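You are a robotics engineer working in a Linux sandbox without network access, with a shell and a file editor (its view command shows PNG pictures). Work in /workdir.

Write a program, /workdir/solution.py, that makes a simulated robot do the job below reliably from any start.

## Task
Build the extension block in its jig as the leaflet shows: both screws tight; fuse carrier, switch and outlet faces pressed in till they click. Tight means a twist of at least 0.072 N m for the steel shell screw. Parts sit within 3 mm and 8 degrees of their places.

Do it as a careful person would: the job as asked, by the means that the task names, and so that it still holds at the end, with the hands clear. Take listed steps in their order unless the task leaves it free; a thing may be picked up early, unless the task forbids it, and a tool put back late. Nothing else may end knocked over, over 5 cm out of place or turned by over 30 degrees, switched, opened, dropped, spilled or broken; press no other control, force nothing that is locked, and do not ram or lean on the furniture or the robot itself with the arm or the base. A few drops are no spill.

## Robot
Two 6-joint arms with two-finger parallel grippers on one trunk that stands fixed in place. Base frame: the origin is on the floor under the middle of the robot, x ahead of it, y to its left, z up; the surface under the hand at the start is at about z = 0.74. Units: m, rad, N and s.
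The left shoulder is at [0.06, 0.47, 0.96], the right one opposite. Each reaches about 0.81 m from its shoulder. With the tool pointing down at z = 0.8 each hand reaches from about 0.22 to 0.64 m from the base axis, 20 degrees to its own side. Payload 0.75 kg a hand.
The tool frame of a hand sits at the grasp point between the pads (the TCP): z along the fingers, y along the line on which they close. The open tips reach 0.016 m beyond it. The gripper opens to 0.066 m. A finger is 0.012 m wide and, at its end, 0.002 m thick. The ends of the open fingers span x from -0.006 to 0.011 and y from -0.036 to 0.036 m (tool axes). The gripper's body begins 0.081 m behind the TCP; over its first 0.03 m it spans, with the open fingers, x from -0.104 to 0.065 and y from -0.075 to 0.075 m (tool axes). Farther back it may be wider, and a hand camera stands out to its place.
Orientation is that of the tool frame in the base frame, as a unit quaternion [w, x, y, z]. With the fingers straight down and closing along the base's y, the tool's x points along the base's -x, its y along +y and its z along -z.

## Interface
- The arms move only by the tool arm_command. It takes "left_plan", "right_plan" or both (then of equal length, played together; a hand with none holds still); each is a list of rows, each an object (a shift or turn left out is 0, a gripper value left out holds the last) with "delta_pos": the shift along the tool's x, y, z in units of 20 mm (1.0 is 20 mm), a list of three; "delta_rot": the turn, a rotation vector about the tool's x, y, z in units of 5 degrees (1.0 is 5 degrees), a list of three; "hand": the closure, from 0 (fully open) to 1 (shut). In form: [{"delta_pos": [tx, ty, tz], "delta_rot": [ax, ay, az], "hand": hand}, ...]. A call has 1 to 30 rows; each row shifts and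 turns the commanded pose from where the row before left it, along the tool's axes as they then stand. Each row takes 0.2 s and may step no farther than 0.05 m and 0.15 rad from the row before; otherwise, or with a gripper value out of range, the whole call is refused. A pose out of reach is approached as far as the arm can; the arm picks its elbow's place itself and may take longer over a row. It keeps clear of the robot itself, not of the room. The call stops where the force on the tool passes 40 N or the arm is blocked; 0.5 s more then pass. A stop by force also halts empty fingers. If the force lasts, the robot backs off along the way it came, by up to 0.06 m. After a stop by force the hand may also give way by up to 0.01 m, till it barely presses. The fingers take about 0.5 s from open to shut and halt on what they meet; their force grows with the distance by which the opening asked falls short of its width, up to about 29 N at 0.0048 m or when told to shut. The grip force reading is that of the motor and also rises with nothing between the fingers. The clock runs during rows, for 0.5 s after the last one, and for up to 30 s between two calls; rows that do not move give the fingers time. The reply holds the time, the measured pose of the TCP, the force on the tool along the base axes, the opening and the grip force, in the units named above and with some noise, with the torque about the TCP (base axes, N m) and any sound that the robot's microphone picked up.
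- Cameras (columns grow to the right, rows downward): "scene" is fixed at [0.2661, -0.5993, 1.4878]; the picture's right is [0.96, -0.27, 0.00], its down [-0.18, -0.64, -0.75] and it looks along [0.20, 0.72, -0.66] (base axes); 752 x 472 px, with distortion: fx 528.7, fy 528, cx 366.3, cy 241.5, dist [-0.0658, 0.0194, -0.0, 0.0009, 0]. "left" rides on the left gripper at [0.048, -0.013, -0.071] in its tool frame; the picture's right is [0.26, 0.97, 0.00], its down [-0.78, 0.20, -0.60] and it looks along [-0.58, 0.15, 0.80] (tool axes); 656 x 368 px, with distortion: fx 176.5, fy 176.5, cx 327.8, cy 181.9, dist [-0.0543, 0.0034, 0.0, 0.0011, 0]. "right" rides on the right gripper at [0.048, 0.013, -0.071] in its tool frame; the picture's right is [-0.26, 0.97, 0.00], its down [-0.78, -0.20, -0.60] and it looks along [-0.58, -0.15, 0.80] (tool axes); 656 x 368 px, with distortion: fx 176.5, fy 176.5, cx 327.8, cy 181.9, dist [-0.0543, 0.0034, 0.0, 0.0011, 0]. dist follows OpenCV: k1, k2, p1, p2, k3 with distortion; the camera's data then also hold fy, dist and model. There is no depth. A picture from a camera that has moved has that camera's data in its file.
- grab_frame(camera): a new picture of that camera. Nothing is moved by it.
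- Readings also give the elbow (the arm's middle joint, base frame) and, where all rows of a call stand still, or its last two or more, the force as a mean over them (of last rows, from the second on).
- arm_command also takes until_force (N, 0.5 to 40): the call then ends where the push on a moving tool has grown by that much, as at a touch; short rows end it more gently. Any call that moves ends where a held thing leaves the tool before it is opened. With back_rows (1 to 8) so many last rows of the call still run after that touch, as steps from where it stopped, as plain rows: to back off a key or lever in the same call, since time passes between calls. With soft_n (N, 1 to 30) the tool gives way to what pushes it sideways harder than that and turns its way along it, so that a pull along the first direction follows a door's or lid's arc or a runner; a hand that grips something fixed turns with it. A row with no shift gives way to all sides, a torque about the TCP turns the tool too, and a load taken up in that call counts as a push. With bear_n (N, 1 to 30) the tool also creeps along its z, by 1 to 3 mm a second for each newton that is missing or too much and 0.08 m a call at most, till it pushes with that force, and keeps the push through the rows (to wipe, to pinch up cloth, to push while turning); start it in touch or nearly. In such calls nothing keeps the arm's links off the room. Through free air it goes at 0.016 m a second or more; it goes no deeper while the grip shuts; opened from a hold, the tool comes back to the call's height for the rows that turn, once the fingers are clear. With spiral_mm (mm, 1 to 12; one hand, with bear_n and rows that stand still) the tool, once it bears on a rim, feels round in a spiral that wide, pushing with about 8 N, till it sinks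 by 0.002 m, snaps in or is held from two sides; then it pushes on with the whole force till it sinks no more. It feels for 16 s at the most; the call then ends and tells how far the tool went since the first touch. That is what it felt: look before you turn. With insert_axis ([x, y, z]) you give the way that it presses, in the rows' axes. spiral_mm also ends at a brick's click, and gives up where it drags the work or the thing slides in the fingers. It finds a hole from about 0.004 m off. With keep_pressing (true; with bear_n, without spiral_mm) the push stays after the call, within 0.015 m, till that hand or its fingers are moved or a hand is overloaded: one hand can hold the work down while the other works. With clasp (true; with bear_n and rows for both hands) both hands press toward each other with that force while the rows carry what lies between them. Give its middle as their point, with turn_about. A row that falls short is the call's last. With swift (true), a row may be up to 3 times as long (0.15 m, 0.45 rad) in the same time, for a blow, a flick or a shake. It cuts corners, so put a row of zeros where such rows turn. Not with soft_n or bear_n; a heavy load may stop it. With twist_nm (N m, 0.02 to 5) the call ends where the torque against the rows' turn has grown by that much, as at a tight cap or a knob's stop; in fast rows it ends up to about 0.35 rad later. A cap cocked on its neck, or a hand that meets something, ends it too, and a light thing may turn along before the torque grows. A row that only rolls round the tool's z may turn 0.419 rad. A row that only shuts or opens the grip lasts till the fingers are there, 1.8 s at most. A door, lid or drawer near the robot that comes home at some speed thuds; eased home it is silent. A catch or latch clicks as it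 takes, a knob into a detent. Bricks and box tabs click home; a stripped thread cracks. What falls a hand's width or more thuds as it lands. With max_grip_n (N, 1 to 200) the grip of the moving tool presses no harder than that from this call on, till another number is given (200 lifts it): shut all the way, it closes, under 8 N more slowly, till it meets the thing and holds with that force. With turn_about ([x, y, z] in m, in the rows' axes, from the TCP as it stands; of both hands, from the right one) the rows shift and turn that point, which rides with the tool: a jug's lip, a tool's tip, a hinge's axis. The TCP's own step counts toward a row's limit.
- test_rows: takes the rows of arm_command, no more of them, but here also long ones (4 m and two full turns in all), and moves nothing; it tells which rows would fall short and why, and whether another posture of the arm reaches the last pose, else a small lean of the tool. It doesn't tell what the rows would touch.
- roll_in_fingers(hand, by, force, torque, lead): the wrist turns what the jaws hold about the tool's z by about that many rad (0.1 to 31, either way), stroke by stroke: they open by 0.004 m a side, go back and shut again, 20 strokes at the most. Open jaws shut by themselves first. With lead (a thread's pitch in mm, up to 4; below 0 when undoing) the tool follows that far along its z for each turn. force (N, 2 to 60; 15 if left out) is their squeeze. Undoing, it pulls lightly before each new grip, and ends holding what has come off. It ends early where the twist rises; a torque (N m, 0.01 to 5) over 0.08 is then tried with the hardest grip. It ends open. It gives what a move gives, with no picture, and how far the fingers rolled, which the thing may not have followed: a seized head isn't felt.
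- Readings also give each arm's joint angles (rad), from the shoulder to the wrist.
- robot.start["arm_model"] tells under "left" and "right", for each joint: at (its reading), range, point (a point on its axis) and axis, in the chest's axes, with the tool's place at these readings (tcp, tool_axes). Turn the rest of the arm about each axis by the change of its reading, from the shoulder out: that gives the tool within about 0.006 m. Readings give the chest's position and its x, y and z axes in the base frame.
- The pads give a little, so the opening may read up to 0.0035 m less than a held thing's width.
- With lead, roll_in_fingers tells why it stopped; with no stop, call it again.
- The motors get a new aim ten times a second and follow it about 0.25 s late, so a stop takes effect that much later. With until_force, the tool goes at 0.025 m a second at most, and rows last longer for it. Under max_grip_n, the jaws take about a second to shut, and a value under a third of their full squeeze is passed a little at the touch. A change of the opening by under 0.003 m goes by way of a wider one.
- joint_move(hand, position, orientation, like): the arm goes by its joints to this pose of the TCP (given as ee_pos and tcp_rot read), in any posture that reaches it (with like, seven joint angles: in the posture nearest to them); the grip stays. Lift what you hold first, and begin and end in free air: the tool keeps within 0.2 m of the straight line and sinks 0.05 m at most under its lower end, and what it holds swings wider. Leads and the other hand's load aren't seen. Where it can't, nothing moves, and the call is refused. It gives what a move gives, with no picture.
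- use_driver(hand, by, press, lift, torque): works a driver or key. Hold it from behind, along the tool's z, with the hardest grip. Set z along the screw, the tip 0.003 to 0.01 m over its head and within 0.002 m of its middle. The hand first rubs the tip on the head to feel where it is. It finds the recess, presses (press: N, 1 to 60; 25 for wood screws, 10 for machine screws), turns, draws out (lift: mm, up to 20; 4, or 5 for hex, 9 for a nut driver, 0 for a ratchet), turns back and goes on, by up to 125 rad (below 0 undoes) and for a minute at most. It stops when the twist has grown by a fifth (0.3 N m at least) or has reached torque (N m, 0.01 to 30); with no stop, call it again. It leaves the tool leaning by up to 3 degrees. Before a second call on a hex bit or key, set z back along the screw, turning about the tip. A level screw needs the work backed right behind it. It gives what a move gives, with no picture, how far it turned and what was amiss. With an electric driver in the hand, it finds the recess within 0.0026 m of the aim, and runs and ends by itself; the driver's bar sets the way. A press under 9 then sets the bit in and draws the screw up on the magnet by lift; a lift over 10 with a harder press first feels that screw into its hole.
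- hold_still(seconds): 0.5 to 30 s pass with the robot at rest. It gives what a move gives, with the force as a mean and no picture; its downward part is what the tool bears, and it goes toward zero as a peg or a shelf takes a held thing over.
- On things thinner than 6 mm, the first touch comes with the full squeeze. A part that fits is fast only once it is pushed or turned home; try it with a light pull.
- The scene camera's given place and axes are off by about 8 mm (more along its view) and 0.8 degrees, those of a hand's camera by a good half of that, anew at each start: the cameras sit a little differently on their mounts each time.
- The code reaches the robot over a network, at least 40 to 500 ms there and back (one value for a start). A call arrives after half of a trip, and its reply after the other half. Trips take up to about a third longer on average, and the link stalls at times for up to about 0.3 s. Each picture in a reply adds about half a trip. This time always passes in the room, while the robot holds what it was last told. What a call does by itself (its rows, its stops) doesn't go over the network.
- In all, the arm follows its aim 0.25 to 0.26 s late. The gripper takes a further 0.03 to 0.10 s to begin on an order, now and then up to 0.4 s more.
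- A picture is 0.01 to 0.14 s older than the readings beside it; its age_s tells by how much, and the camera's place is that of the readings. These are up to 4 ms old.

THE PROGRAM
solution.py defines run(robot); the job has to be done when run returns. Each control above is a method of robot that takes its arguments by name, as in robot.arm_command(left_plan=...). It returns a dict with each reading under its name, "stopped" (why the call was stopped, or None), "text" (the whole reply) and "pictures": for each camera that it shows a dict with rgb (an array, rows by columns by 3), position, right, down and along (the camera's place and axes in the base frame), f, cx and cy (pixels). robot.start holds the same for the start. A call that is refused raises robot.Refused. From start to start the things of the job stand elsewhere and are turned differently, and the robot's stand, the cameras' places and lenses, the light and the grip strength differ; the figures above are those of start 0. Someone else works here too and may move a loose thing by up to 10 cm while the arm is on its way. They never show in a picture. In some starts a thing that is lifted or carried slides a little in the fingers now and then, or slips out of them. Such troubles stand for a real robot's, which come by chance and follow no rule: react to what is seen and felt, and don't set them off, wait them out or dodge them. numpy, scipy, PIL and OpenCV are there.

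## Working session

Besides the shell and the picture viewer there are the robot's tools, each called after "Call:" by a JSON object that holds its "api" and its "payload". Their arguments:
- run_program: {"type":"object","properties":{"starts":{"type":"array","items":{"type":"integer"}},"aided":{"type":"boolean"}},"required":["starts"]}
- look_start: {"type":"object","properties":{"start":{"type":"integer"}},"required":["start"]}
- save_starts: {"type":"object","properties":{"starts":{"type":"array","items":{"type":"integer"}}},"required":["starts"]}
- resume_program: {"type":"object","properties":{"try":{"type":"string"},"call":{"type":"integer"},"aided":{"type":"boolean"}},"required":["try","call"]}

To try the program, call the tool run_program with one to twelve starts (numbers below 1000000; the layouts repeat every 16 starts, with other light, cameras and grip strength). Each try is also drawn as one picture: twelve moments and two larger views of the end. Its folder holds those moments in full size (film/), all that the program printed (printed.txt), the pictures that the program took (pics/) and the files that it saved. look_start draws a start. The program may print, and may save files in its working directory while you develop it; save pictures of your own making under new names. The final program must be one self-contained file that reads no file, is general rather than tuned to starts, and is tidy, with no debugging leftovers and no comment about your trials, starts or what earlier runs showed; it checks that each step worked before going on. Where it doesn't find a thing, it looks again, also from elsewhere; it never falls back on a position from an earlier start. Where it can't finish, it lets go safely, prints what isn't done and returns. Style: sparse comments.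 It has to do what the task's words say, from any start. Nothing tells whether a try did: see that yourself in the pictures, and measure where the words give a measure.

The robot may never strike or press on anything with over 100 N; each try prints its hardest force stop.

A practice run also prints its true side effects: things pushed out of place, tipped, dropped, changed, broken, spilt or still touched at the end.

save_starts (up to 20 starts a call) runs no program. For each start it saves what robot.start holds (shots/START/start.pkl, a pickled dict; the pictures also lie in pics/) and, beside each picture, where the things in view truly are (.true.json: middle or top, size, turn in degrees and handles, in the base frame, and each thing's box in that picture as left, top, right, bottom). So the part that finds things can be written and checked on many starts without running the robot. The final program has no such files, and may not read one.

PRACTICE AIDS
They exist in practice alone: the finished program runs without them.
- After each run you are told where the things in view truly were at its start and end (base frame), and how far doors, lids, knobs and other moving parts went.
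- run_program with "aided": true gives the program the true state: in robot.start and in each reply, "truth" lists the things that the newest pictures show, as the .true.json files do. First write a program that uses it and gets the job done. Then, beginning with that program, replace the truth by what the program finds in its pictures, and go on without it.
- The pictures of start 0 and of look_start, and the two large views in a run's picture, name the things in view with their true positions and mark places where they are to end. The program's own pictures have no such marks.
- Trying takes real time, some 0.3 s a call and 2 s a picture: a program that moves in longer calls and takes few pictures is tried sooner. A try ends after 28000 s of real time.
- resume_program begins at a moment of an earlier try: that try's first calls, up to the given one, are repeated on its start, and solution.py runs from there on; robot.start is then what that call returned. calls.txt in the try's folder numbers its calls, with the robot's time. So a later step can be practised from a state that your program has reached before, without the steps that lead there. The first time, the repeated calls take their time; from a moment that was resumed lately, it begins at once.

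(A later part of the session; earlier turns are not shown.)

Call:
{"api": "run_program", "payload": {"starts": [32,54,61,41,36,39,40,44,47,35,43], "aided": true}}

```text
start 32: the program ran to its end; ended at 2159 s after 1203 calls; force stops 0; side effects: none; picture: runs/031_start32/film.png
truly, at the start (base frame, m): grey cord sleeve middle [0.478, 0.155, 0.762], turned -61.0 degrees; upper block shell middle [0.389, 0.036, 0.759], turned 98.0 degrees; brass contact strip middle [0.59, 0.25, 0.761], turned -90.0 degrees; brass contact strip middle [0.55, 0.25, 0.761], turned -90.0 degrees; blue fuse carrier middle [0.492, 0.057, 0.767], turned 131.0 degrees; black mains switch middle [0.586, -0.243, 0.75], turned -3.0 degrees; steel shell screw middle [0.356, -0.136, 0.75], turned 16.0 degrees; steel shell screw middle [0.485, -0.123, 0.762], turned -52.0 degrees; pink outlet face middle [0.429, 0.324, 0.752], turned 103.0 degrees; pink outlet face middle [0.369, 0.198, 0.753], turned 68.0 degrees; pink outlet face middle [0.657, 0.337, 0.746], turned -93.0 degrees; cross screwdriver middle [0.444, -0.192, 0.858], turned 92.0 degrees; extension block work board middle [0.505, 0.045, 0.775], turned -90.0 degrees; lower block shell middle [0.55, 0.045, 0.765], turned -90.0 degrees; cross screwdriver middle [0.574, -0.289, 0.858], turned 92.0 degrees; white socket module middle [0.45, -0.32, 0.765], turned -90.0 degrees
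truly, at the end (base frame, m): upper block shell middle [0.551, 0.046, 0.775], turned -90.0 degrees; blue fuse carrier middle [0.551, 0.017, 0.77], turned -91.0 degrees; black mains switch middle [0.551, -0.011, 0.771], turned -91.0 degrees; steel shell screw middle [0.551, 0.145, 0.776], turned -1.0 degrees; steel shell screw middle [0.55, -0.034, 0.776], turned -146.0 degrees; pink outlet face middle [0.551, 0.084, 0.782], turned 89.0 degrees; pink outlet face middle [0.551, 0.118, 0.782], turned 90.0 degrees; pink outlet face middle [0.551, 0.05, 0.782], turned -90.0 degrees; brass frame screw middle [0.42, -0.517, 0.764], turned -90.0 degrees; brass frame screw middle [0.42, -0.553, 0.764], turned -90.0 degrees; black panda ear middle [0.424, 0.485, 0.763], turned -90.0 degrees; grey dimmer module middle [0.45, -0.43, 0.77], turned -90.0 degrees; black panda ear middle [0.424, 0.545, 0.763], turned -90.0 degrees; cream switch module middle [0.45, -0.375, 0.768], turned -90.0 degrees; pink panda nose middle [0.478, 0.46, 0.761], turned -90.0 degrees; panda eye middle [0.478, 0.515, 0.761], turned -90.0 degrees

start 54: the program ran to its end; ended at 2213 s after 1173 calls; force stops 0; side effects: none; picture: runs/031_start54/film.png
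truly, at the start (base frame, m): grey cord sleeve middle [0.54, -0.24, 0.75], turned 161.0 degrees; upper block shell middle [0.388, 0.082, 0.759], turned -9.0 degrees; brass contact strip middle [0.59, 0.25, 0.761], turned -90.0 degrees; brass contact strip middle [0.55, 0.25, 0.761], turned -90.0 degrees; blue fuse carrier middle [0.536, -0.189, 0.767], turned 106.0 degrees; black mains switch middle [0.34, -0.218, 0.753], turned -72.0 degrees; steel shell screw middle [0.491, -0.129, 0.762], turned -172.0 degrees; steel shell screw middle [0.359, 0.165, 0.75], turned 105.0 degrees; pink outlet face middle [0.499, 0.322, 0.753], turned -163.0 degrees; pink outlet face middle [0.397, 0.296, 0.758], turned 26.0 degrees; pink outlet face middle [0.341, -0.005, 0.746], turned 21.0 degrees; cross screwdriver middle [0.444, -0.192, 0.858], turned 92.0 degrees; cross screwdriver middle [0.574, -0.289, 0.858], turned 92.0 degrees; panda eye middle [0.478, 0.405, 0.761], turned -90.0 degrees; white socket module middle [0.45, -0.32, 0.765], turned -90.0 degrees; extension block work board middle [0.505, 0.045, 0.775], turned -90.0 degrees
truly, at the end (base frame, m): grey cord sleeve middle [0.549, -0.062, 0.765], turned -89.0 degrees; upper block shell middle [0.55, 0.043, 0.775], turned -91.0 degrees; blue fuse carrier middle [0.549, 0.015, 0.77], turned 89.0 degrees; black mains switch middle [0.549, -0.013, 0.771], turned -91.0 degrees; steel shell screw middle [0.549, -0.036, 0.776], turned -99.0 degrees; steel shell screw middle [0.551, 0.143, 0.776], turned -130.0 degrees; pink outlet face middle [0.551, 0.081, 0.782], turned 90.0 degrees; pink outlet face middle [0.55, 0.047, 0.782], turned 89.0 degrees; pink outlet face middle [0.551, 0.115, 0.782], turned -90.0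 degrees; black panda ear middle [0.424, 0.485, 0.763], turned -90.0 degrees; brass frame screw middle [0.42, -0.517, 0.764], turned -90.0 degrees; brass frame screw middle [0.42, -0.553, 0.764], turned -90.0 degrees; black panda ear middle [0.424, 0.545, 0.763], turned -90.0 degrees; grey dimmer module middle [0.45, -0.43, 0.77], turned -90.0 degrees; cream switch module middle [0.45, -0.375, 0.768], turned -90.0 degrees; pink panda nose middle [0.478, 0.46, 0.761], turned -90.0 degrees

start 61: the program ran to its end; ended at 2461 s after 1165 calls; force stops 0; side effects: none; picture: runs/031_start61/film.png
truly, at the start (base frame, m): grey cord sleeve middle [0.507, -0.177, 0.762], turned 93.0 degrees; upper block shell middle [0.443, 0.045, 0.759], turned -90.0 degrees; brass contact strip middle [0.59, 0.25, 0.761], turned -90.0 degrees; brass contact strip middle [0.55, 0.25, 0.761], turned -90.0 degrees; blue fuse carrier middle [0.363, -0.185, 0.746], turned 94.0 degrees; black mains switch middle [0.589, -0.215, 0.768], turned -109.0 degrees; steel shell screw middle [0.607, -0.248, 0.75], turned -79.0 degrees; steel shell screw middle [0.343, -0.077, 0.75], turned 87.0 degrees; pink outlet face middle [0.614, 0.103, 0.758], turned 11.0 degrees; pink outlet face middle [0.365, 0.128, 0.752], turned 96.0 degrees; pink outlet face middle [0.293, 0.236, 0.746], turned 0.0 degrees; cross screwdriver middle [0.444, -0.192, 0.858], turned 92.0 degrees; cross screwdriver middle [0.574, -0.289, 0.858], turned 92.0 degrees; white socket module middle [0.45, -0.32, 0.765], turned -90.0 degrees; extension block work board middle [0.505, 0.045, 0.775], turned -90.0 degrees; cream switch module middle [0.45, -0.375, 0.768], turned -90.0 degrees
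truly, at the end (base frame, m): grey cord sleeve middle [0.548, -0.062, 0.765], turned -93.0 degrees; upper block shell middle [0.549, 0.043, 0.775], turned -91.0 degrees; blue fuse carrier middle [0.549, 0.016, 0.77], turned 90.0 degrees; black mains switch middle [0.549, -0.012, 0.771], turned -91.0 degrees; steel shell screw middle [0.549, -0.035, 0.776], turned 48.0 degrees; steel shell screw middle [0.55, 0.144, 0.776], turned 140.0 degrees; pink outlet face middle [0.55, 0.115, 0.782], turned 89.0 degrees; pink outlet face middle [0.55, 0.081, 0.782], turned -91.0 degrees; pink outlet face middle [0.549, 0.047, 0.782], turned 90.0 degrees; black panda ear middle [0.424, 0.485, 0.763], turned -90.0 degrees; brass frame screw middle [0.42, -0.517, 0.764], turned -90.0 degrees; black panda ear middle [0.424, 0.545, 0.763], turned -90.0 degrees; brass frame screw middle [0.42, -0.553, 0.764], turned -90.0 degrees; grey dimmer module middle [0.45, -0.43, 0.77], turned -90.0 degrees; pink panda nose middle [0.478, 0.46, 0.761], turned -90.0 degrees; cream switch module middle [0.45, -0.375, 0.768], turned -90.0 degrees

start 41: the program ran to its end; ended at 2181 s after 1090 calls; force stops 0; side effects: none; picture: runs/031_start41/film.png
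truly, at the start (base frame, m): grey cord sleeve middle [0.615, -0.184, 0.762], turned -44.0 degrees; upper block shell middle [0.443, 0.045, 0.759], turned -90.0 degrees; brass contact strip middle [0.59, 0.25, 0.761], turned -90.0 degrees; brass contact strip middle [0.55, 0.25, 0.761], turned -90.0 degrees; blue fuse carrier middle [0.408, -0.087, 0.767], turned 81.0 degrees; black mains switch middle [0.361, 0.033, 0.756], turned -1.0 degrees; steel shell screw middle [0.59, -0.135, 0.762], turned 170.0 degrees; pink outlet face middle [0.468, 0.292, 0.758], turned 35.0 degrees; pink outlet face middle [0.328, 0.161, 0.746], turned -34.0 degrees; pink outlet face middle [0.31, 0.052, 0.746], turned 170.0 degrees; cross screwdriver middle [0.444, -0.192, 0.858], turned 92.0 degrees; cross screwdriver middle [0.574, -0.289, 0.858], turned 92.0 degrees; white socket module middle [0.45, -0.32, 0.765], turned -90.0 degrees; extension block work board middle [0.505, 0.045, 0.775], turned -90.0 degrees; cream switch module middle [0.45, -0.375, 0.768], turned -90.0 degrees; lower block shell middle [0.55, 0.045, 0.765], turned -90.0 degrees
truly, at the end (base frame, m): upper block shell middle [0.549, 0.046, 0.775], turned -91.0 degrees; blue fuse carrier middle [0.549, 0.018, 0.77], turned 89.0 degrees; black mains switch middle [0.549, -0.01, 0.771], turned 90.0 degrees; steel shell screw middle [0.55, 0.146, 0.776], turned 64.0 degrees; steel shell screw middle [0.549, -0.033, 0.776], turned -104.0 degrees; pink outlet face middle [0.549, 0.05, 0.782], turned 89.0 degrees; pink outlet face middle [0.55, 0.084, 0.782], turned -91.0 degrees; pink outlet face middle [0.55, 0.118, 0.782], turned -90.0 degrees; brass frame screw middle [0.42, -0.517, 0.764], turned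 -90.0 degrees; black panda ear middle [0.424, 0.485, 0.763], turned -90.0 degrees; brass frame screw middle [0.42, -0.553, 0.764], turned -90.0 degrees; black panda ear middle [0.424, 0.545, 0.763], turned -90.0 degrees; grey dimmer module middle [0.45, -0.43, 0.77], turned -90.0 degrees; cream switch module middle [0.45, -0.375, 0.768], turned -90.0 degrees; pink panda nose middle [0.478, 0.46, 0.761], turned -90.0 degrees; cross screwdriver middle [0.446, -0.19, 0.858], turned 133.0 degrees

start 36: the program ran to its end; ended at 2141 s after 1136 calls; force stops 0; side effects: none; picture: runs/031_start36/film.png
truly, at the start (base frame, m): grey cord sleeve middle [0.383, -0.122, 0.762], turned 133.0 degrees; upper block shell middle [0.443, -0.005, 0.759], turned -90.0 degrees; brass contact strip middle [0.59, 0.2, 0.761], turned -90.0 degrees; brass contact strip middle [0.55, 0.2, 0.761], turned -90.0 degrees; blue fuse carrier middle [0.58, -0.289, 0.755], turned 131.0 degrees; black mains switch middle [0.619, -0.136, 0.768], turned 172.0 degrees; steel shell screw middle [0.396, -0.037, 0.762], turned 75.0 degrees; steel shell screw middle [0.474, -0.196, 0.762], turned -90.0 degrees; pink outlet face middle [0.683, 0.25, 0.746], turned -178.0 degrees; pink outlet face middle [0.361, 0.087, 0.746], turned -2.0 degrees; pink outlet face middle [0.393, 0.156, 0.758], turned -135.0 degrees; cross screwdriver middle [0.444, -0.242, 0.858], turned 92.0 degrees; extension block work board middle [0.505, -0.005, 0.775], turned -90.0 degrees; lower block shell middle [0.55, -0.005, 0.765], turned -90.0 degrees; panda eye middle [0.478, 0.355, 0.761], turned -90.0 degrees; cross screwdriver middle [0.574, -0.339, 0.858], turned 92.0 degrees
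truly, at the end (base frame, m): upper block shell middle [0.55, -0.006, 0.775], turned -91.0 degrees; blue fuse carrier middle [0.549, -0.034, 0.77], turned 89.0 degrees; black mains switch middle [0.549, -0.062, 0.771], turned 89.0 degrees; steel shell screw middle [0.551, 0.094, 0.776], turned -21.0 degrees; steel shell screw middle [0.549, -0.085, 0.776], turned 174.0 degrees; pink outlet face middle [0.55, -0.002, 0.782], turned 89.0 degrees; pink outlet face middle [0.551, 0.066, 0.782], turned -90.0 degrees; pink outlet face middle [0.551, 0.032, 0.782], turned 89.0 degrees; cross screwdriver middle [0.445, -0.246, 0.858], turned -25.0 degrees; black panda ear middle [0.424, 0.495, 0.763], turned -90.0 degrees; black panda ear middle [0.424, 0.435, 0.763], turned -90.0 degrees; brass frame screw middle [0.42, -0.567, 0.764], turned -90.0 degrees; grey dimmer module middle [0.45, -0.48, 0.77], turned -90.0 degrees; cream switch module middle [0.45, -0.425, 0.768], turned -90.0 degrees; brass frame screw middle [0.42, -0.603, 0.764], turned -90.0 degrees; white socket module middle [0.45, -0.37, 0.765], turned -90.0 degrees

start 39: the program ran to its end; ended at 2412 s after 1315 calls; force stops 0; side effects: none; picture: runs/031_start39/film.png
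truly, at the start (base frame, m): grey cord sleeve middle [0.616, -0.078, 0.762], turned -133.0 degrees; upper block shell middle [0.396, -0.011, 0.759], turned -124.0 degrees; brass contact strip middle [0.59, 0.2, 0.761], turned -90.0 degrees; brass contact strip middle [0.55, 0.2, 0.761], turned -90.0 degrees; blue fuse carrier middle [0.484, -0.251, 0.767], turned -168.0 degrees; black mains switch middle [0.413, -0.149, 0.768], turned -116.0 degrees; steel shell screw middle [0.354, -0.221, 0.75], turned 153.0 degrees; steel shell screw middle [0.474, -0.167, 0.762], turned -99.0 degrees; pink outlet face middle [0.469, 0.232, 0.758], turned 57.0 degrees; pink outlet face middle [0.636, 0.272, 0.752], turned -74.0 degrees; pink outlet face middle [0.618, 0.089, 0.758], turned -119.0 degrees; cross screwdriver middle [0.444, -0.242, 0.858], turned 92.0 degrees; cross screwdriver middle [0.574, -0.339, 0.858], turned 92.0 degrees; white socket module middle [0.45, -0.37, 0.765], turned -90.0 degrees; extension block work board middle [0.505, -0.005, 0.775], turned -90.0 degrees; cream switch module middle [0.45, -0.425, 0.768], turned -90.0 degrees
truly, at the end (base frame, m): upper block shell middle [0.55, -0.008, 0.775], turned -91.0 degrees; blue fuse carrier middle [0.549, -0.035, 0.77], turned 90.0 degrees; black mains switch middle [0.549, -0.063, 0.771], turned 90.0 degrees; steel shell screw middle [0.549, -0.086, 0.776], turned 75.0 degrees; steel shell screw middle [0.55, 0.093, 0.776], turned 109.0 degrees; pink outlet face middle [0.55, -0.004, 0.782], turned 90.0 degrees; pink outlet face middle [0.55, 0.03, 0.782], turned -91.0 degrees; pink outlet face middle [0.55, 0.064, 0.782], turned 89.0 degrees; black panda ear middle [0.424, 0.495, 0.763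], turned -90.0 degrees; black panda ear middle [0.424, 0.435, 0.763], turned -90.0 degrees; brass frame screw middle [0.42, -0.567, 0.764], turned -90.0 degrees; grey dimmer module middle [0.45, -0.48, 0.77], turned -90.0 degrees; cream switch module middle [0.45, -0.425, 0.768], turned -90.0 degrees; brass frame screw middle [0.42, -0.603, 0.764], turned -90.0 degrees; white socket module middle [0.45, -0.37, 0.765], turned -90.0 degrees; pink panda nose middle [0.478, 0.41, 0.761], turned -90.0 degrees

start 40: the program ran to its end; ended at 1928 s after 1044 calls; force stops 0; side effects: none; picture: runs/031_start40/film.png
truly, at the start (base frame, m): grey cord sleeve middle [0.476, -0.071, 0.762], turned -55.0 degrees; upper block shell middle [0.395, 0.044, 0.759], turned 18.0 degrees; brass contact strip middle [0.59, 0.25, 0.761], turned -90.0 degrees; brass contact strip middle [0.55, 0.25, 0.761], turned -90.0 degrees; blue fuse carrier middle [0.467, 0.153, 0.767], turned -77.0 degrees; black mains switch middle [0.348, -0.119, 0.75], turned 102.0 degrees; steel shell screw middle [0.554, -0.221, 0.761], turned -87.0 degrees; steel shell screw middle [0.593, -0.205, 0.762], turned 37.0 degrees; pink outlet face middle [0.429, 0.236, 0.758], turned 15.0 degrees; pink outlet face middle [0.314, 0.27, 0.746], turned 115.0 degrees; pink outlet face middle [0.69, 0.303, 0.746], turned -59.0 degrees; cross screwdriver middle [0.444, -0.192, 0.858], turned 92.0 degrees; extension block work board middle [0.505, 0.045, 0.775], turned -90.0 degrees; panda eye middle [0.478, 0.405, 0.761], turned -90.0 degrees; lower block shell middle [0.55, 0.045, 0.765], turned -90.0 degrees; pink panda nose middle [0.478, 0.46, 0.761], turned -90.0 degrees
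truly, at the end (base frame, m): grey cord sleeve middle [0.549, -0.058, 0.765], turned -89.0 degrees; upper block shell middle [0.549, 0.047, 0.775], turned -90.0 degrees; blue fuse carrier middle [0.549, 0.019, 0.77], turned -90.0 degrees; black mains switch middle [0.549, -0.009, 0.771], turned -91.0 degrees; steel shell screw middle [0.549, -0.032, 0.776], turned 30.0 degrees; steel shell screw middle [0.55, 0.147, 0.776], turned -41.0 degrees; pink outlet face middle [0.55, 0.085, 0.782], turned -90.0 degrees; pink outlet face middle [0.55, 0.119, 0.782], turned -90.0 degrees; pink outlet face middle [0.55, 0.051, 0.782], turned -90.0 degrees; black panda ear middle [0.424, 0.485, 0.763], turned -90.0 degrees; brass frame screw middle [0.42, -0.517, 0.764], turned -90.0 degrees; black panda ear middle [0.424, 0.545, 0.763], turned -90.0 degrees; brass frame screw middle [0.42, -0.553, 0.764], turned -90.0 degrees; grey dimmer module middle [0.45, -0.43, 0.77], turned -90.0 degrees; cream switch module middle [0.45, -0.375, 0.768], turned -90.0 degrees; pink panda nose middle [0.478, 0.46, 0.761], turned -90.0 degrees

start 44: the program ran to its end; ended at 2447 s after 1275 calls; force stops 0; side effects: none; picture: runs/031_start44/film.png
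truly, at the start (base frame, m): grey cord sleeve middle [0.62, -0.1, 0.762], turned 3.0 degrees; upper block shell middle [0.4, 0.045, 0.759], turned 134.0 degrees; brass contact strip middle [0.59, 0.25, 0.761], turned -90.0 degrees; brass contact strip middle [0.55, 0.25, 0.761], turned -90.0 degrees; blue fuse carrier middle [0.347, -0.131, 0.755], turned 149.0 degrees; black mains switch middle [0.54, -0.241, 0.75], turned -10.0 degrees; steel shell screw middle [0.603, -0.199, 0.762], turned 174.0 degrees; pink outlet face middle [0.453, 0.325, 0.751], turned 89.0 degrees; pink outlet face middle [0.351, 0.19, 0.746], turned -71.0 degrees; pink outlet face middle [0.375, 0.266, 0.755], turned -75.0 degrees; cross screwdriver middle [0.444, -0.192, 0.858], turned 92.0 degrees; cross screwdriver middle [0.574, -0.289, 0.858], turned 92.0 degrees; white socket module middle [0.45, -0.32, 0.765], turned -90.0 degrees; cream switch module middle [0.45, -0.375, 0.768], turned -90.0 degrees; extension block work board middle [0.505, 0.045, 0.775], turned -90.0 degrees; lower block shell middle [0.55, 0.045, 0.765], turned -90.0 degrees
truly, at the end (base frame, m): upper block shell middle [0.549, 0.046, 0.775], turned -91.0 degrees; blue fuse carrier middle [0.548, 0.017, 0.77], turned -92.0 degrees; black mains switch middle [0.548, -0.011, 0.771], turned -91.0 degrees; steel shell screw middle [0.551, 0.145, 0.776], turned 1.0 degrees; steel shell screw middle [0.547, -0.034, 0.776], turned -25.0 degrees; pink outlet face middle [0.549, 0.05, 0.782], turned -91.0 degrees; pink outlet face middle [0.549, 0.084, 0.782], turned 89.0 degrees; pink outlet face middle [0.55, 0.118, 0.782], turned -91.0 degrees; brass frame screw middle [0.42, -0.517, 0.764], turned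 -90.0 degrees; black panda ear middle [0.424, 0.485, 0.763], turned -90.0 degrees; brass frame screw middle [0.42, -0.553, 0.764], turned -90.0 degrees; black panda ear middle [0.424, 0.545, 0.763], turned -90.0 degrees; grey dimmer module middle [0.45, -0.43, 0.77], turned -90.0 degrees; cream switch module middle [0.45, -0.375, 0.768], turned -90.0 degrees; pink panda nose middle [0.478, 0.46, 0.761], turned -90.0 degrees; panda eye middle [0.478, 0.405, 0.761], turned -90.0 degrees

start 47: the program ran to its end; ended at 1979 s after 1128 calls; force stops 0; side effects: none; picture: runs/031_start47/film.png
truly, at the start (base frame, m): grey cord sleeve middle [0.535, -0.215, 0.762], turned -155.0 degrees; upper block shell middle [0.389, 0.214, 0.759], turned -107.0 degrees; brass contact strip middle [0.59, 0.25, 0.761], turned -90.0 degrees; brass contact strip middle [0.55, 0.25, 0.761], turned -90.0 degrees; blue fuse carrier middle [0.444, 0.074, 0.767], turned 98.0 degrees; black mains switch middle [0.402, -0.116, 0.768], turned -178.0 degrees; steel shell screw middle [0.609, -0.231, 0.75], turned 112.0 degrees; pink outlet face middle [0.499, 0.329, 0.746], turned -90.0 degrees; pink outlet face middle [0.288, 0.068, 0.746], turned 70.0 degrees; pink outlet face middle [0.327, -0.097, 0.746], turned 79.0 degrees; cross screwdriver middle [0.444, -0.192, 0.858], turned 92.0 degrees; cross screwdriver middle [0.574, -0.289, 0.858], turned 92.0 degrees; white socket module middle [0.45, -0.32, 0.765], turned -90.0 degrees; extension block work board middle [0.505, 0.045, 0.775], turned -90.0 degrees; lower block shell middle [0.55, 0.045, 0.765], turned -90.0 degrees; cream switch module middle [0.45, -0.375, 0.768], turned -90.0 degrees
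truly, at the end (base frame, m): grey cord sleeve middle [0.549, -0.06, 0.765], turned -91.0 degrees; upper block shell middle [0.55, 0.046, 0.775], turned -91.0 degrees; blue fuse carrier middle [0.55, 0.018, 0.77], turned -91.0 degrees; black mains switch middle [0.55, -0.01, 0.771], turned -91.0 degrees; steel shell screw middle [0.549, -0.033, 0.776], turned -72.0 degrees; steel shell screw middle [0.551, 0.146, 0.776], turned 43.0 degrees; pink outlet face middle [0.55, 0.084, 0.782], turned 90.0 degrees; pink outlet face middle [0.55, 0.05, 0.782], turned -91.0 degrees; pink outlet face middle [0.551, 0.118, 0.782], turned -91.0 degrees; brass frame screw middle [0.42, -0.517, 0.764], turned -90.0 degrees; black panda ear middle [0.424, 0.485, 0.763], turned -90.0 degrees; brass frame screw middle [0.42, -0.553, 0.764], turned -90.0 degrees; black panda ear middle [0.424, 0.545, 0.763], turned -90.0 degrees; grey dimmer module middle [0.45, -0.43, 0.77], turned -90.0 degrees; cream switch module middle [0.45, -0.375, 0.768], turned -90.0 degrees; pink panda nose middle [0.478, 0.46, 0.761], turned -90.0 degrees

start 35: the program ran to its end; ended at 1976 s after 1131 calls; force stops 1, the hardest at 40 N; side effects: none; picture: runs/031_start35/film.png
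truly, at the start (base frame, m): grey cord sleeve middle [0.675, -0.192, 0.762], turned -57.0 degrees; upper block shell middle [0.493, -0.055, 0.759], turned -90.0 degrees; brass contact strip middle [0.64, 0.15, 0.761], turned -90.0 degrees; brass contact strip middle [0.6, 0.15, 0.761], turned -90.0 degrees; blue fuse carrier middle [0.414, -0.116, 0.746], turned -92.0 degrees; black mains switch middle [0.667, -0.343, 0.75], turned -156.0 degrees; steel shell screw middle [0.53, -0.301, 0.762], turned 67.0 degrees; steel shell screw middle [0.457, -0.27, 0.762], turned 163.0 degrees; pink outlet face middle [0.353, 0.114, 0.746], turned -1.0 degrees; pink outlet face middle [0.507, 0.117, 0.758], turned -113.0 degrees; pink outlet face middle [0.375, -0.018, 0.746], turned -129.0 degrees; red switch rocker middle [0.495, -0.73, 0.757], turned -90.0 degrees; grey dimmer module middle [0.5, -0.53, 0.77], turned -90.0 degrees; wall unit case middle [0.575, -0.635, 0.767], turned -90.0 degrees; wall unit work board middle [0.555, -0.635, 0.775], turned -90.0 degrees; pink cover plate middle [0.595, -0.795, 0.759], turned -90.0 degrees
truly, at the end (base frame, m): upper block shell middle [0.6, -0.049, 0.775], turned -91.0 degrees; blue fuse carrier middle [0.6, -0.077, 0.77], turned 88.0 degrees; black mains switch middle [0.6, -0.105, 0.771], turned 89.0 degrees; steel shell screw middle [0.601, 0.051, 0.776], turned -147.0 degrees; steel shell screw middle [0.596, -0.135, 0.785], turned 178.0 degrees; pink outlet face middle [0.601, -0.011, 0.782], turned -91.0 degrees; pink outlet face middle [0.601, 0.023, 0.782], turned -91.0 degrees; pink outlet face middle [0.6, -0.045, 0.782], turned 89.0 degrees; cross screwdriver middle [0.494, -0.286, 0.858], turned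 4.0 degrees; black panda ear middle [0.474, 0.445, 0.763], turned -90.0 degrees; black panda ear middle [0.474, 0.385, 0.763], turned -90.0 degrees; cream switch module middle [0.5, -0.475, 0.768], turned -90.0 degrees; white socket module middle [0.5, -0.42, 0.765], turned -90.0 degrees; grey dimmer module middle [0.5, -0.53, 0.77], turned -90.0 degrees; brass frame screw middle [0.47, -0.617, 0.764], turned -90.0 degrees; panda eye middle [0.528, 0.415, 0.761], turned -90.0 degrees
Not done: tighten screw

start 43: the program ran to its end; ended at 2696 s after 1381 calls; force stops 0; side effects: none; picture: runs/031_start43/film.png
truly, at the start (base frame, m): grey cord sleeve middle [0.651, -0.219, 0.749], turned -105.0 degrees; upper block shell middle [0.337, 0.127, 0.753], turned -106.0 degrees; brass contact strip middle [0.59, 0.25, 0.761], turned -90.0 degrees; brass contact strip middle [0.55, 0.25, 0.761], turned -90.0 degrees; blue fuse carrier middle [0.396, -0.064, 0.767], turned 91.0 degrees; black mains switch middle [0.349, -0.106, 0.756], turned -128.0 degrees; steel shell screw middle [0.425, 0.125, 0.762], turned -41.0 degrees; steel shell screw middle [0.625, -0.168, 0.762], turned 108.0 degrees; pink outlet face middle [0.411, 0.308, 0.758], turned -164.0 degrees; pink outlet face middle [0.304, -0.044, 0.746], turned -33.0 degrees; pink outlet face middle [0.473, 0.165, 0.758], turned -49.0 degrees; panda eye middle [0.478, 0.405, 0.761], turned -90.0 degrees; pink panda nose middle [0.478, 0.46, 0.761], turned -90.0 degrees; white panda face middle [0.555, 0.45, 0.76], turned -90.0 degrees; black panda ear middle [0.424, 0.485, 0.763], turned -90.0 degrees; cross screwdriver middle [0.444, -0.192, 0.858], turned 92.0 degrees
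truly, at the end (base frame, m): upper block shell middle [0.549, 0.046, 0.775], turned -91.0 degrees; blue fuse carrier middle [0.548, 0.018, 0.77], turned -91.0 degrees; black mains switch middle [0.548, -0.01, 0.771], turned 89.0 degrees; steel shell screw middle [0.55, 0.146, 0.776], turned -163.0 degrees; steel shell screw middle [0.548, -0.033, 0.776], turned -20.0 degrees; pink outlet face middle [0.549, 0.084, 0.782], turned -91.0 degrees; pink outlet face middle [0.55, 0.118, 0.782], turned 89.0 degrees; pink outlet face middle [0.549, 0.05, 0.782], turned 89.0 degrees; brass frame screw middle [0.42, -0.517, 0.764], turned -90.0 degrees; black panda ear middle [0.424, 0.485, 0.763], turned -90.0 degrees; brass frame screw middle [0.42, -0.553, 0.764], turned -90.0 degrees; black panda ear middle [0.424, 0.545, 0.763], turned -90.0 degrees; grey dimmer module middle [0.45, -0.43, 0.77], turned -90.0 degrees; cream switch module middle [0.45, -0.375, 0.768], turned -90.0 degrees; pink panda nose middle [0.478, 0.46, 0.761], turned -90.0 degrees; cross screwdriver middle [0.449, -0.192, 0.858], turned -25.0 degrees
```

```bash
cd /workdir; for d in runs/031_*; do echo "== $d $(stat -c %y $d/log.txt | cut -c12-19)"; tail -1 $d/log.txt; grep -E "TROUBLE|SKIPPED|DRIVEN" $d/log.txt; done
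```

```text
== runs/031_start32 19:05:25
[1203 2159s c76] END 0 [1.7 0.7 0.  0.  0.  1.8]
[743 1308s c63] DRIVEN True
[922 1684s c69] DRIVEN True
== runs/031_start35 19:01:50
[1131 1976s c59] END 1 [ 0.4  5.3  0.   0.   0.  -8.9]
[319 576s c36] TROUBLE the fingers did not get around the switch
[786 1404s c50] DRIVEN True
[861 1568s c55] TROUBLE the fingers did not get around the screw
[874 1580s c55] TROUBLE the fingers did not get around the screw
[901 1620s c56] TROUBLE the fingers do not find the screw
[938 1677s c56] TROUBLE the fingers do not find the screw
[940 1679s c56] SKIPPED tighten screw Trouble('a screw could not be turned in') 
== runs/031_start36 19:06:12
[1136 2141s c62] END 0 [-0.2 -1.1  0.   0.   0.  -5.1]
[291 555s c40] TROUBLE the switch is not where it was
[637 1177s c51] DRIVEN True
[838 1592s c57] DRIVEN True
[1010 1941s c60] TROUBLE the outlet face does not go in
== runs/031_start39 19:14:24
[1315 2412s c77] END 0 [-0.3 -1.8  0.   0.   0.  -3.7]
[668 1205s c52] DRIVEN True
[783 1461s c60] TROUBLE the fingers did not get around the screw
[799 1475s c60] TROUBLE the fingers did not get around the screw
[815 1490s c60] TROUBLE the fingers did not get around the screw
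[1058 1983s c72] DRIVEN False
[1230 2274s c75] TROUBLE the board could not be taken hold of
== runs/031_start40 18:59:25
[1044 1928s c59] END 0 [-0.3  2.3  0.   0.   0.  -2.5]
[677 1247s c50] DRIVEN True
[828 1563s c54] DRIVEN True
== runs/031_start41 19:03:22
[1090 2180s c86] END 0 [-0.2  0.2  0.   0.   0.  -4. ]
[182 401s c42] TROUBLE the cord sleeve is not where it was
[745 1509s c77] DRIVEN True
[890 1828s c81] DRIVEN True
== runs/031_start43 19:17:53
[1381 2696s c73] END 0 [-0.9  0.5  0.   0.   0.  -2.8]
[643 1164s c48] TROUBLE the screw is not where it was
[856 1610s c54] DRIVEN True
[1034 1999s c59] DRIVEN True
[1176 2316s c68] TROUBLE the outlet face is not where it was
== runs/031_start44 19:10:25
[1275 2447s c108] END 0 [-1.1 -0.2  0.   0.   0.  -9.5]
[569 1095s c88] TROUBLE the cord sleeve found no rim
[901 1687s c97] DRIVEN True
[1072 2071s c102] DRIVEN True
== runs/031_start47 19:02:14
[1128 1979s c69] END 0 [ 0.2  1.   0.   0.   0.  -5.1]
[379 651s c45] TROUBLE the planned grip does not suit the switch
[712 1196s c54] DRIVEN True
[879 1545s c61] DRIVEN True
[1000 1773s c65] TROUBLE the arm was stopped on its way
[1020 1805s c66] TROUBLE the arm was stopped on its way
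== runs/031_start54 19:05:06
[1173 2213s c77] END 0 [ 0.5 -1.   0.   0.   0.  -2.6]
[432 824s c59] TROUBLE the planned grip does not suit the switch
[811 1486s c68] DRIVEN True
[957 1795s c72] DRIVEN True
== runs/031_start61 19:10:48
[1165 2461s c77] END 0 [-0.7 -0.6  0.   0.   0.  -4.3]
[102 289s c43] TROUBLE the outlet face is not where it was
[797 1680s c66] DRIVEN True
[979 2102s c73] DRIVEN True
```

```bash
cd /workdir; cat src/85_screws.py src/90_job.py; grep -nE "screw|TIGHT" runs/031_start35/log.txt | cut -c1-220 | tail -80
```

```text
# ---------------------------------------------------------------- turning the screws in with the fingers

HEAD_WIDTH, HEAD_HEIGHT = .009, .0032
STRADDLE, HOVER, STROKE = .016, .0013, 1.8


class Turning:
    """Fingers on either side of a screw's head; angles count from the middle of the wrist's range."""

    def __init__(self, arm, centre):
        self.arm, self.centre, self.miss = arm, centre, np.zeros(3)
        self.axes = min((downward(yaw) for yaw in np.arange(0, 360, 5) * DEG),
                        key=lambda R: abs(inverse(arm.side, pose(R, centre + .016 * Z))[5]))

    def tool(self, angle, height):
        R = self.axes @ rot(Z * angle)
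        return pose(R, self.centre + Z * height - self.miss - R @ TIPS)

    def angle(self):
        return yaw_of(self.axes.T @ forward(self.arm.side, self.arm.goal)[:3, :3])

    def tips(self):
        return apply(self.arm.T, TIPS) - self.centre

    def path(self, angle, *heights):
        """Rolls to the angle at the first height, then goes on to the others."""
        angles = np.linspace(self.angle(), angle, 2 + int(abs(angle - self.angle()) / .33))
        poses = [self.tool(a, heights[0]) for a in angles] + [self.tool(angle, h) for h in heights[1:]]
        return [inverse(self.arm.side, self.arm.without_waist(T)) for T in poses]

    def grip(self, tolerance):
        """Rolls the open fingers back and shuts them; tells whether they hold the head."""
        for _ in range(5):
            self.arm.play(self.path(-STROKE, .005, .004, .003, .002, HOVER), swift=True)
            off = self.tips() - HOVER * Z
            self.miss += np.clip(off, -.003, .003) * .7
            note('   regrip', (off * 1e3).round(1))  #D
            if -.0009 < off[2] < tolerance and norm(off) < .003:
                break
        self.arm.shut(HEAD_WIDTH, rows=4)
        return self.arm.holds(.002)

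    def stroke(self, tolerance=.0007):
        """Turns the head by one stroke of the wrist, with the hardest grip."""
        for _ in range(3):
            held = self.grip(tolerance)
            if held:
                self.arm.play(self.path(STROKE, HOVER), force=-1.5 * Z, swift=True)
                note('  turn', 'w', self.arm.width * 1e3, 'tq', self.arm.reply[self.arm.side + '_torque'][2], (self.tips() * 1e3).round(1), DEV.robot.rel(self.part))  #D
            self.arm.stay(3, opening=STRADDLE, force=-2 * Z)
            if held:
                return
        raise Lost('the fingers do not find the screw')

    def head_is_down(self):
        """Feels the head's height with the shut fingertips."""
        arm = self.arm
        arm.play(self.path(0, .003, .007, .012))
        arm.stay(3, opening=0)
        arm.trim()
        arm.move(self.tool(0, .008), step=.002, fine=True)
        down = arm.feel_down(.008) and self.tips()[2] < HEAD_HEIGHT + .0018
        note('  head', self.tips()[2] * 1e3, down)  #D
        arm.move(self.tool(0, .012), step=.003, fine=True)
        arm.stay(3, opening=STRADDLE)
        return down


class Screwing(Assembly):
    def straddle(self, screw):
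        """Brings the open fingers down around the head, until they touch the upper shell."""
        centre = apply(self.jig @ screw.seat, .016 * Z)
        turning = Turning(self.nearest_arm(centre), centre)
        turning.part = screw  #D
        arm = turning.arm
        self.go(arm, inverse(arm.side, turning.tool(0, .028)), STRADDLE, .012)
        self.take_bearings(arm, True)
        self.lower(arm, turning.tool(0, .004))
        if not arm.feel_down(.008) or abs(turning.tips()[2]) > .0028:
            raise Trouble('the fingers did not get around the screw')
        note('straddle', (turning.tips() * 1e3).round(1))  #D
        turning.centre = centre + Z * turning.tips()[2]
        return turning

    def roll_in(self, screw):
        """Rolls the screw in until its head is down, and on until the hardest grip slips on it."""
        turning = self.straddle(screw)
        for _ in range(7):
            turning.stroke(.0018)
        for _ in range(3):
            for _ in range(4):
                turning.stroke()
            if turning.head_is_down():
                break
        else:
            raise Trouble('the screw does not go down')
        for _ in range(2):
            turning.stroke()
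        note('TIGHT', DEV.robot.rel(screw))  #D
        self.rise(turning.arm, .03)
        screw.T = self.jig @ screw.seat

    def screw_in(self, seat):
        for _ in range(4):
            screw = next(part for part in self.parts if part.seat is seat)
            try:
                return self.roll_in(screw)
            except Trouble as trouble:
                note('TROUBLE', trouble)  #D
                self.free_hands()
                if not self.looks_seated(screw, self.look(self.nearest_arm(screw.centre), True)):
                    screw.seat = None
                    self.find(screw)
                    self.install(SCREW, seat)
        raise Trouble('a screw could not be turned in')


# ---------------------------------------------------------------- the job

class Job(Driving):
    def build(self, steps):
        self.scan()
        self.take_stock()
        checkpoint(self, 'stock')  #D
        self.move_board(self.working_pose())
        checkpoint(self, 'near')  #D
        self.work(steps)

    def work(self, steps):
        """Works through the steps, striking each one off when it is done."""
        for step in list(steps):
            if step.action == 'fit':
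                self.install(step.kind, step.seat)
            else:
                self.screw_in(step.seat)
                checkpoint(self, 'rolled')  #D
            if step.action == 'fit' or self.tighten(step.seat):
                steps[:] = [other for other in steps if other is not step]
            if step.action != 'fit': checkpoint(self, 'tight')  #D
            self.press_again()

    def leave(self):
        self.free_hands()
        try:
            self.move_board(self.home)
        finally:
            self.park()


def leaflet_steps():
    return [Record(action=action, kind=kind, seat=seat)
            for kind in KINDS for action in ('fit', 'tighten')[:1 + (kind is SCREW)] for seat in kind.seats]


def run(robot):
    robot = Truth(Rec(robot))  #D
    job, steps = Job(robot), leaflet_steps()
    DEV.S = job  #D
    try:
        job.build(steps)
    except Exception as trouble:
        note(traceback.format_exc())  #D
        print(f'Stopped: {trouble!r}.')
    if steps:
        print('Not done:', ', '.join(f'{step.action} {step.kind.name}' for step in steps))
    try:
        job.leave()
    except Exception as trouble:
        note(traceback.format_exc())  #D
        print(f'The board may not be back in its place: {trouble!r}.')
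    note('END', len(steps), (gap(job.home, job.jig) * 1e3).round(1))  #D
11:[34 77s c22] stock screw (1.12, True) err [ 0. -0. -0.] tilt 0/0 yaw 156/163.0
12:[34 77s c22] stock screw (1.07, True) err [ 0.  0. -0.] tilt 0/0 yaw -45/67.0
82:[142 286s c30] review screw 0.77 err [ 0. -0. -0.] tilt 0/0 yaw 156/163.0
83:[142 286s c30] review screw 0.54 err [ 0.  0. -0.] tilt 0/0 yaw -45/67.0
353:[524 920s c45] plan screw 3.32
354:[524 920s c45] pick screw right cost 3.32 1.79 tilt 30.02 q [0.353 0.594 1.812 0.309 1.197 0.42 ]
356:[528 928s c45]   refit screw 1.32 0.65 0.73 [ 1.3  0.3 -0.  -0.   0.1  1.1] err [-0.  1. -0.] tilt 0/0 yaw -45/66.0
392:[569 1006s c46] IN screw [-1.0, -1.1, -11.0, -0.3] true z -11 c [-1, 0, -11] t 0
396:[575 1013s c46] DONE screw true [-100.    1.   29.] yaw -11 tilt 0 z [19, 39] 0.91 0.42 0.46 [ 0.2 -0.6 -0.1  0.4  0.2  0.2]
397:[575 1013s c46] SEATED screw true [-100.    1.   29.] yaw -11 tilt 0 z [19, 39] True
398:[575 1013s c46] CHECKPOINT screw
399:[575 1013s c46] plan screw 4.19
400:[575 1013s c46] pick screw right cost 4.19 3.0 tilt 30.02 q [ 0.995  0.489  2.023 -0.369  1.079 -0.438]
402:[579 1021s c46]   refit screw 1.34 0.67 0.71 [ 3.5  0.  -0.  -0.2 -0.1  3.7] err [-0.  1. -0.] tilt 0/0 yaw 156/163.0
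428:[617 1079s c47] IN screw [1.4, -1.9, -14.8, -0.7] true z -3 c [-5, 8, -5] t 77
432:[623 1087s c47] DONE screw true [73. -8. 34.] yaw 115 tilt 84 z [28, 40] 0.81 0.44 0.29 [-1.3  0.3  0.2 -0.2 -0.4 -0.2]
433:[623 1087s c47] SEATED screw true [73. -8. 34.] yaw 115 tilt 84 z [28, 40] True
434:[623 1087s c47] CHECKPOINT screw
498:[735 1300s c48] TIGHT true [-100.   -1.   24.] yaw -56 tilt 0 z [14, 34]
576:[861 1568s c55] TROUBLE the fingers did not get around the screw
578:[863 1570s c55] DONE screw true [74. -9. 33.] yaw 118 tilt 81 z [26, 40] 0.76 0.31 0.39 [-0.3 -0.2 -0.1  0.  -0.2 -0.2]
584:[874 1580s c55] TROUBLE the fingers did not get around the screw
586:[876 1582s c55] DONE screw true [75. -9. 33.] yaw 119 tilt 81 z [26, 40] 0.76 0.31 0.4 [-0.8  0.1 -0.2  0.1  0.3  0. ]
600:[901 1620s c56] TROUBLE the fingers do not find the screw
602:[903 1622s c56] DONE screw true [85. -8. 33.] yaw 244 tilt 81 z [26, 41] 0.84 0.3 0.52 [-0.5 -0.5 -0.1  0.6  0.1 -0. ]
627:[938 1677s c56] TROUBLE the fingers do not find the screw
630:[940 1679s c56] DONE screw true [85. -4. 33.] yaw 260 tilt 84 z [26, 40] 0.76 0.3 0.41 [ 1.   0.5 -0.1 -0.9  0.8  0.1]
631:[940 1679s c56] SKIPPED tighten screw Trouble('a screw could not be turned in') 
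```

```bash
cd /workdir; sed -n 399,434p runs/031_start35/log.txt | cut -c1-230; echo; sed -n 570,632p runs/031_start35/log.txt | cut -c1-200; echo ======; grep -nE "pick screw" runs/031_start39/log.txt
```

```text
[575 1013s c46] plan screw 4.19
[575 1013s c46] pick screw right cost 4.19 3.0 tilt 30.02 q [ 0.995  0.489  2.023 -0.369  1.079 -0.438]
[579 1021s c46]    look 0.7 238 [ 0.8 -0.1 -0.5  1.8  2.   0.4]
[579 1021s c46]   refit screw 1.34 0.67 0.71 [ 3.5  0.  -0.  -0.2 -0.1  3.7] err [-0.  1. -0.] tilt 0/0 yaw 156/163.0
[581 1024s c46]    lower [ 0.7 -0.9  0. ]
[582 1025s c46]    lower [-0.7 -0.4 -1.5]
[583 1026s c46]    lower [-0.3  0.3  0.1]
[583 1026s c46]   at [-0.3  0.3  0.1 -2.2 -4.4  4. ]
[584 1028s c46]   width 7.3 [ 0.3  0.7 -0.1 -1.  -1.6  9.2]
[590 1043s c46]    look 0.79 301 [-0.  -0.  -0.3  2.6  1.5  1.5]
[590 1043s c46] CHECKPOINT carried
[591 1046s c46]    peck [-2.5, 4.3, 11.0, 0.0] -> [-2.8, 3.8, 7.3, 0.1] miss [-0.2, -0.4, -1.8, 0.1] 533.21 true z 10 c [-7, 10, 11] t 29
[592 1048s c46]    peck [-2.5, 4.3, 9.0, 0.0] -> [-2.6, 4.4, 9.0, -0.3] miss [-0.3, -0.4, -1.8, -0.1] 532.88 true z 11 c [-6, 11, 13] t 29
[593 1050s c46]    peck [-2.5, 4.3, 2.0, 0.0] -> [-2.2, 4.5, 0.3, -0.1] miss [-0.1, -0.3, -1.8, -0.2] 532.39 true z 3 c [-6, 11, 5] t 29
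[597 1054s c46]    felt [-2.1 -2.  -0.1 -0.1]
[597 1054s c46]    landed [-2.6, 4.6, -4.0, 0.1] true z -2 c [-7, 11, 0] t 29
[598 1054s c46]    look 0.79 278 [-0.1 -0.3 -0.2  1.1  1.  -0. ]
[599 1055s c46]    sink 0 [-2.2, 4.2, -4.3, 0.1] true z -2 c [-6, 11, 0] t 29
[600 1057s c46]    sink 1 [-3.5, 3.7, -4.3, -0.1] true z -2 c [-7, 10, 0] t 30
[601 1059s c46]    sink 2 [-3.7, 1.0, -5.4, 0.2] true z -2 c [-7, 8, -1] t 31
[602 1060s c46]    sink 2 [-1.5, 0.5, -6.1, 0.3] true z -3 c [-6, 8, -1] t 37
[603 1063s c46]    peck [-2.5, 4.3, 11.0, 0.0] -> [-1.9, 3.2, 6.1, -0.3] miss [0.4, -0.9, -2.0, -0.2] 529.02 true z 9 c [-6, 11, 11] t 37
[604 1066s c46]    peck [-2.5, 4.3, 9.0, 0.0] -> [-1.9, 3.3, 8.2, -0.0] miss [0.9, -1.7, -2.4, -0.3] 530.02 true z 12 c [-6, 10, 13] t 37
[605 1068s c47]    peck [-2.5, 4.3, 2.0, 0.0] -> [-3.0, 6.0, 1.8, 0.1] miss [0.5, -0.5, -2.4, -0.2] 532.66 true z 5 c [-7, 13, 7] t 38
[606 1070s c47]    peck [-2.5, 4.3, 2.0, 0.0] -> [-3.4, 3.6, 1.4, 0.1] miss [-0.1, -1.0, -2.4, -0.2] 532.16 true z 5 c [-8, 11, 6] t 37
[615 1078s c47]    >> arm_command  heard: pop
[616 1079s c47]    felt [-1.7 -2.1 -0.5 -0.8 -2.5 -2.1 -1.9 -4.3 -0.3 -0.1]
[616 1079s c47]    landed [1.5, -1.3, -14.9, -0.7] true z -3 c [-5, 8, -5] t 77
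[617 1079s c47]    look 0.8 259 [ 0.  -0.6  0.1  0.2  1.3 -0.5]
[617 1079s c47] IN screw [1.4, -1.9, -14.8, -0.7] true z -3 c [-5, 8, -5] t 77
[618 1081s c47]    press 1 [1.6, -1.7, -14.9, -0.7] true z -3 c [-5, 8, -5] t 78 False
[619 1082s c47]    press 3 [1.7, -1.6, -15.0, -0.6] true z -3 c [-5, 8, -5] t 78 False
[623 1087s c47]    look 0.81 306 [ 0.3 -0.1  0.1 -0.6 -1.1 -0.7]
[623 1087s c47] DONE screw true [73. -8. 34.] yaw 115 tilt 84 z [28, 40] 0.81 0.44 0.29 [-1.3  0.3  0.2 -0.2 -0.4 -0.2]
[623 1087s c47] SEATED screw true [73. -8. 34.] yaw 115 tilt 84 z [28, 40] True
[623 1087s c47] CHECKPOINT screw

[848 1543s c55] CHECKPOINT tight
[854 1560s c55]    look 0.73 268 [ 1.7 -1.4 -0.2  3.1  7.  -2.6]
[856 1563s c55]    lower [ 0.1  0.4 -1.5]
[857 1564s c55]    lower [0.5 0.1 0.2]
[858 1565s c55]    lower [-0.5 -0.7  1. ]
[861 1568s c55]    felt [-1.7 -0.2  0. ]
[861 1568s c55] TROUBLE the fingers did not get around the screw
[863 1570s c55]    look 0.63 113 [  1.4   0.    0.2  -4.1  13.1 -10.3]
[863 1570s c55] DONE screw true [74. -9. 33.] yaw 118 tilt 81 z [26, 40] 0.76 0.31 0.39 [-0.3 -0.2 -0.1  0.  -0.2 -0.2]
[867 1573s c55]    look 0.74 286 [ 1.8 -1.2 -0.1  2.6  7.3 -2.1]
[869 1575s c55]    lower [ 0.6  0.9 -0.1]
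[870 1576s c55]    lower [-0.6 -0.3 -0.1]
[871 1577s c55]    lower [-0.4 -0.3 -0.3]
[874 1580s c55]    felt [-0.3 -0.3  0. ]
[874 1580s c55] TROUBLE the fingers did not get around the screw
[876 1582s c55]    look 0.73 322 [ 0.1 -0.2 -0.   0.4  1.2  0.4]
[876 1582s c55] DONE screw true [75. -9. 33.] yaw 119 tilt 81 z [26, 40] 0.76 0.31 0.4 [-0.8  0.1 -0.2  0.1  0.3  0. ]
[880 1585s c55]    look 0.58 83 [  2.6  -1.2  -0.9   1.4   9.4 -11. ]
[882 1587s c55]    lower [-2.  -0.5 -1.1]
[883 1589s c55]    lower [-0.5 -0.3  0.1]
[884 1590s c56]    lower [ 0.8 -0.3  0.8]
[887 1592s c56]    felt [-1.9 -0.3 -0.1]
[887 1592s c56] straddle [ 0.9 -0.1  2.4]
[888 1596s c56]    regrip [-0.1  0.6 -0.8]
[890 1600s c56]    >> arm_command  heard: pop
[890 1600s c56]   turn w 7.9 tq 0.06 [ 0.1 -0.4 -0.1] true [87.  1. 35.] yaw -66 tilt 88 z [29, 40]
[892 1606s c56]    regrip [ 0.5  0.4 -1.3]
[893 1608s c56]    regrip [-0.6 -1.1  0.4]
[896 1613s c56]    regrip [0.2 1.7 0.7]
[899 1618s c56]    regrip [-0.1 -1.5 -0.9]
[901 1620s c56] TROUBLE the fingers do not find the screw
[903 1622s c56]    look 0.67 318 [-0.7  0.2  0.2  5.6  3.3 12.3]
[903 1622s c56] DONE screw true [85. -8. 33.] yaw 244 tilt 81 z [26, 41] 0.84 0.3 0.52 [-0.5 -0.5 -0.1  0.6  0.1 -0. ]
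[907 1631s c56]    look 0.54 82 [ 3.4 -1.7 -1.8  2.3  9.2 -6.5]
[909 1633s c56]    lower [-0.4 -0.3 -1.6]
[910 1634s c56]    lower [-0.  -0.2  0.5]
[911 1635s c56]    lower [-0.3  1.2  1.6]
[915 1639s c56]    >> arm_command  heard: snap
[917 1640s c56]    felt [-2.4 -1.8 -2.9 -1.2  0.  -0. ]
[917 1640s c56] straddle [ 0.4  1.6 -2.7]
[918 1643s c56]    regrip [0.1 1.1 3.5]
[919 1645s c56]    regrip [ 1.5 -0.1  3.6]
[920 1647s c56]    regrip [1.1 0.9 3.5]
[921 1649s c56]    regrip [0.4 1.9 3.6]
[922 1651s c56]    regrip [0.8 2.  3.5]
[925 1655s c56]    regrip [4.  0.9 3.1]
[926 1657s c56]    regrip [2.1 0.  3.1]
[927 1659s c56]    regrip [2.3 0.2 3.1]
[928 1661s c56]    regrip [2.4 0.4 3.1]
[929 1663s c56]    regrip [2.2 0.  3.3]
[932 1667s c56]    regrip [4.9 3.7 3.8]
[933 1669s c56]    regrip [3.2 2.  3.6]
[934 1671s c56]    regrip [3.1 1.9 3.7]
[935 1673s c56]    regrip [3.1 2.  3.6]
[936 1675s c56]    regrip [0.6 0.2 3.4]
[937 1676s c56]    >> arm_command stopped in row 1 (right hand): the force on the tool passed its limit at 40 N (the readings are from after the stop); the commanded pose is now the measured one stops
[938 1677s c56]    >> arm_command  stops so far: 1, the hardest at 40 N
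[938 1677s c56] TROUBLE the fingers do not find the screw
[939 1679s c56]    >> arm_command  stops so far: 1, the hardest at 40 N
[940 1679s c56]    look 0.73 329 [-1.   0.8  0.4  5.   7.6  8.7]
[940 1679s c56] DONE screw true [85. -4. 33.] yaw 260 tilt 84 z [26, 40] 0.76 0.3 0.41 [ 1.   0.5 -0.1 -0.9  0.8  0.1]
[940 1679s c56] SKIPPED tighten screw Trouble('a screw could not be turned in') 
[940 1679s c56] plan outlet face 0.0
======
72:[136 275s c35] pick screw right cost 0.4 0.0 tilt 0.1 q [ 0.712  0.47   1.973 -0.002  0.699 -2.436]
322:[474 850s c47] pick screw right cost 2.53 0.69 tilt 29.96 q [ 0.662  0.744  1.489  0.345  1.332 -2.577]
349:[507 896s c48] pick screw right cost 4.08 0.83 tilt 28.97 q [ 0.657  1.055  0.9   -0.172  1.663 -0.333]
```

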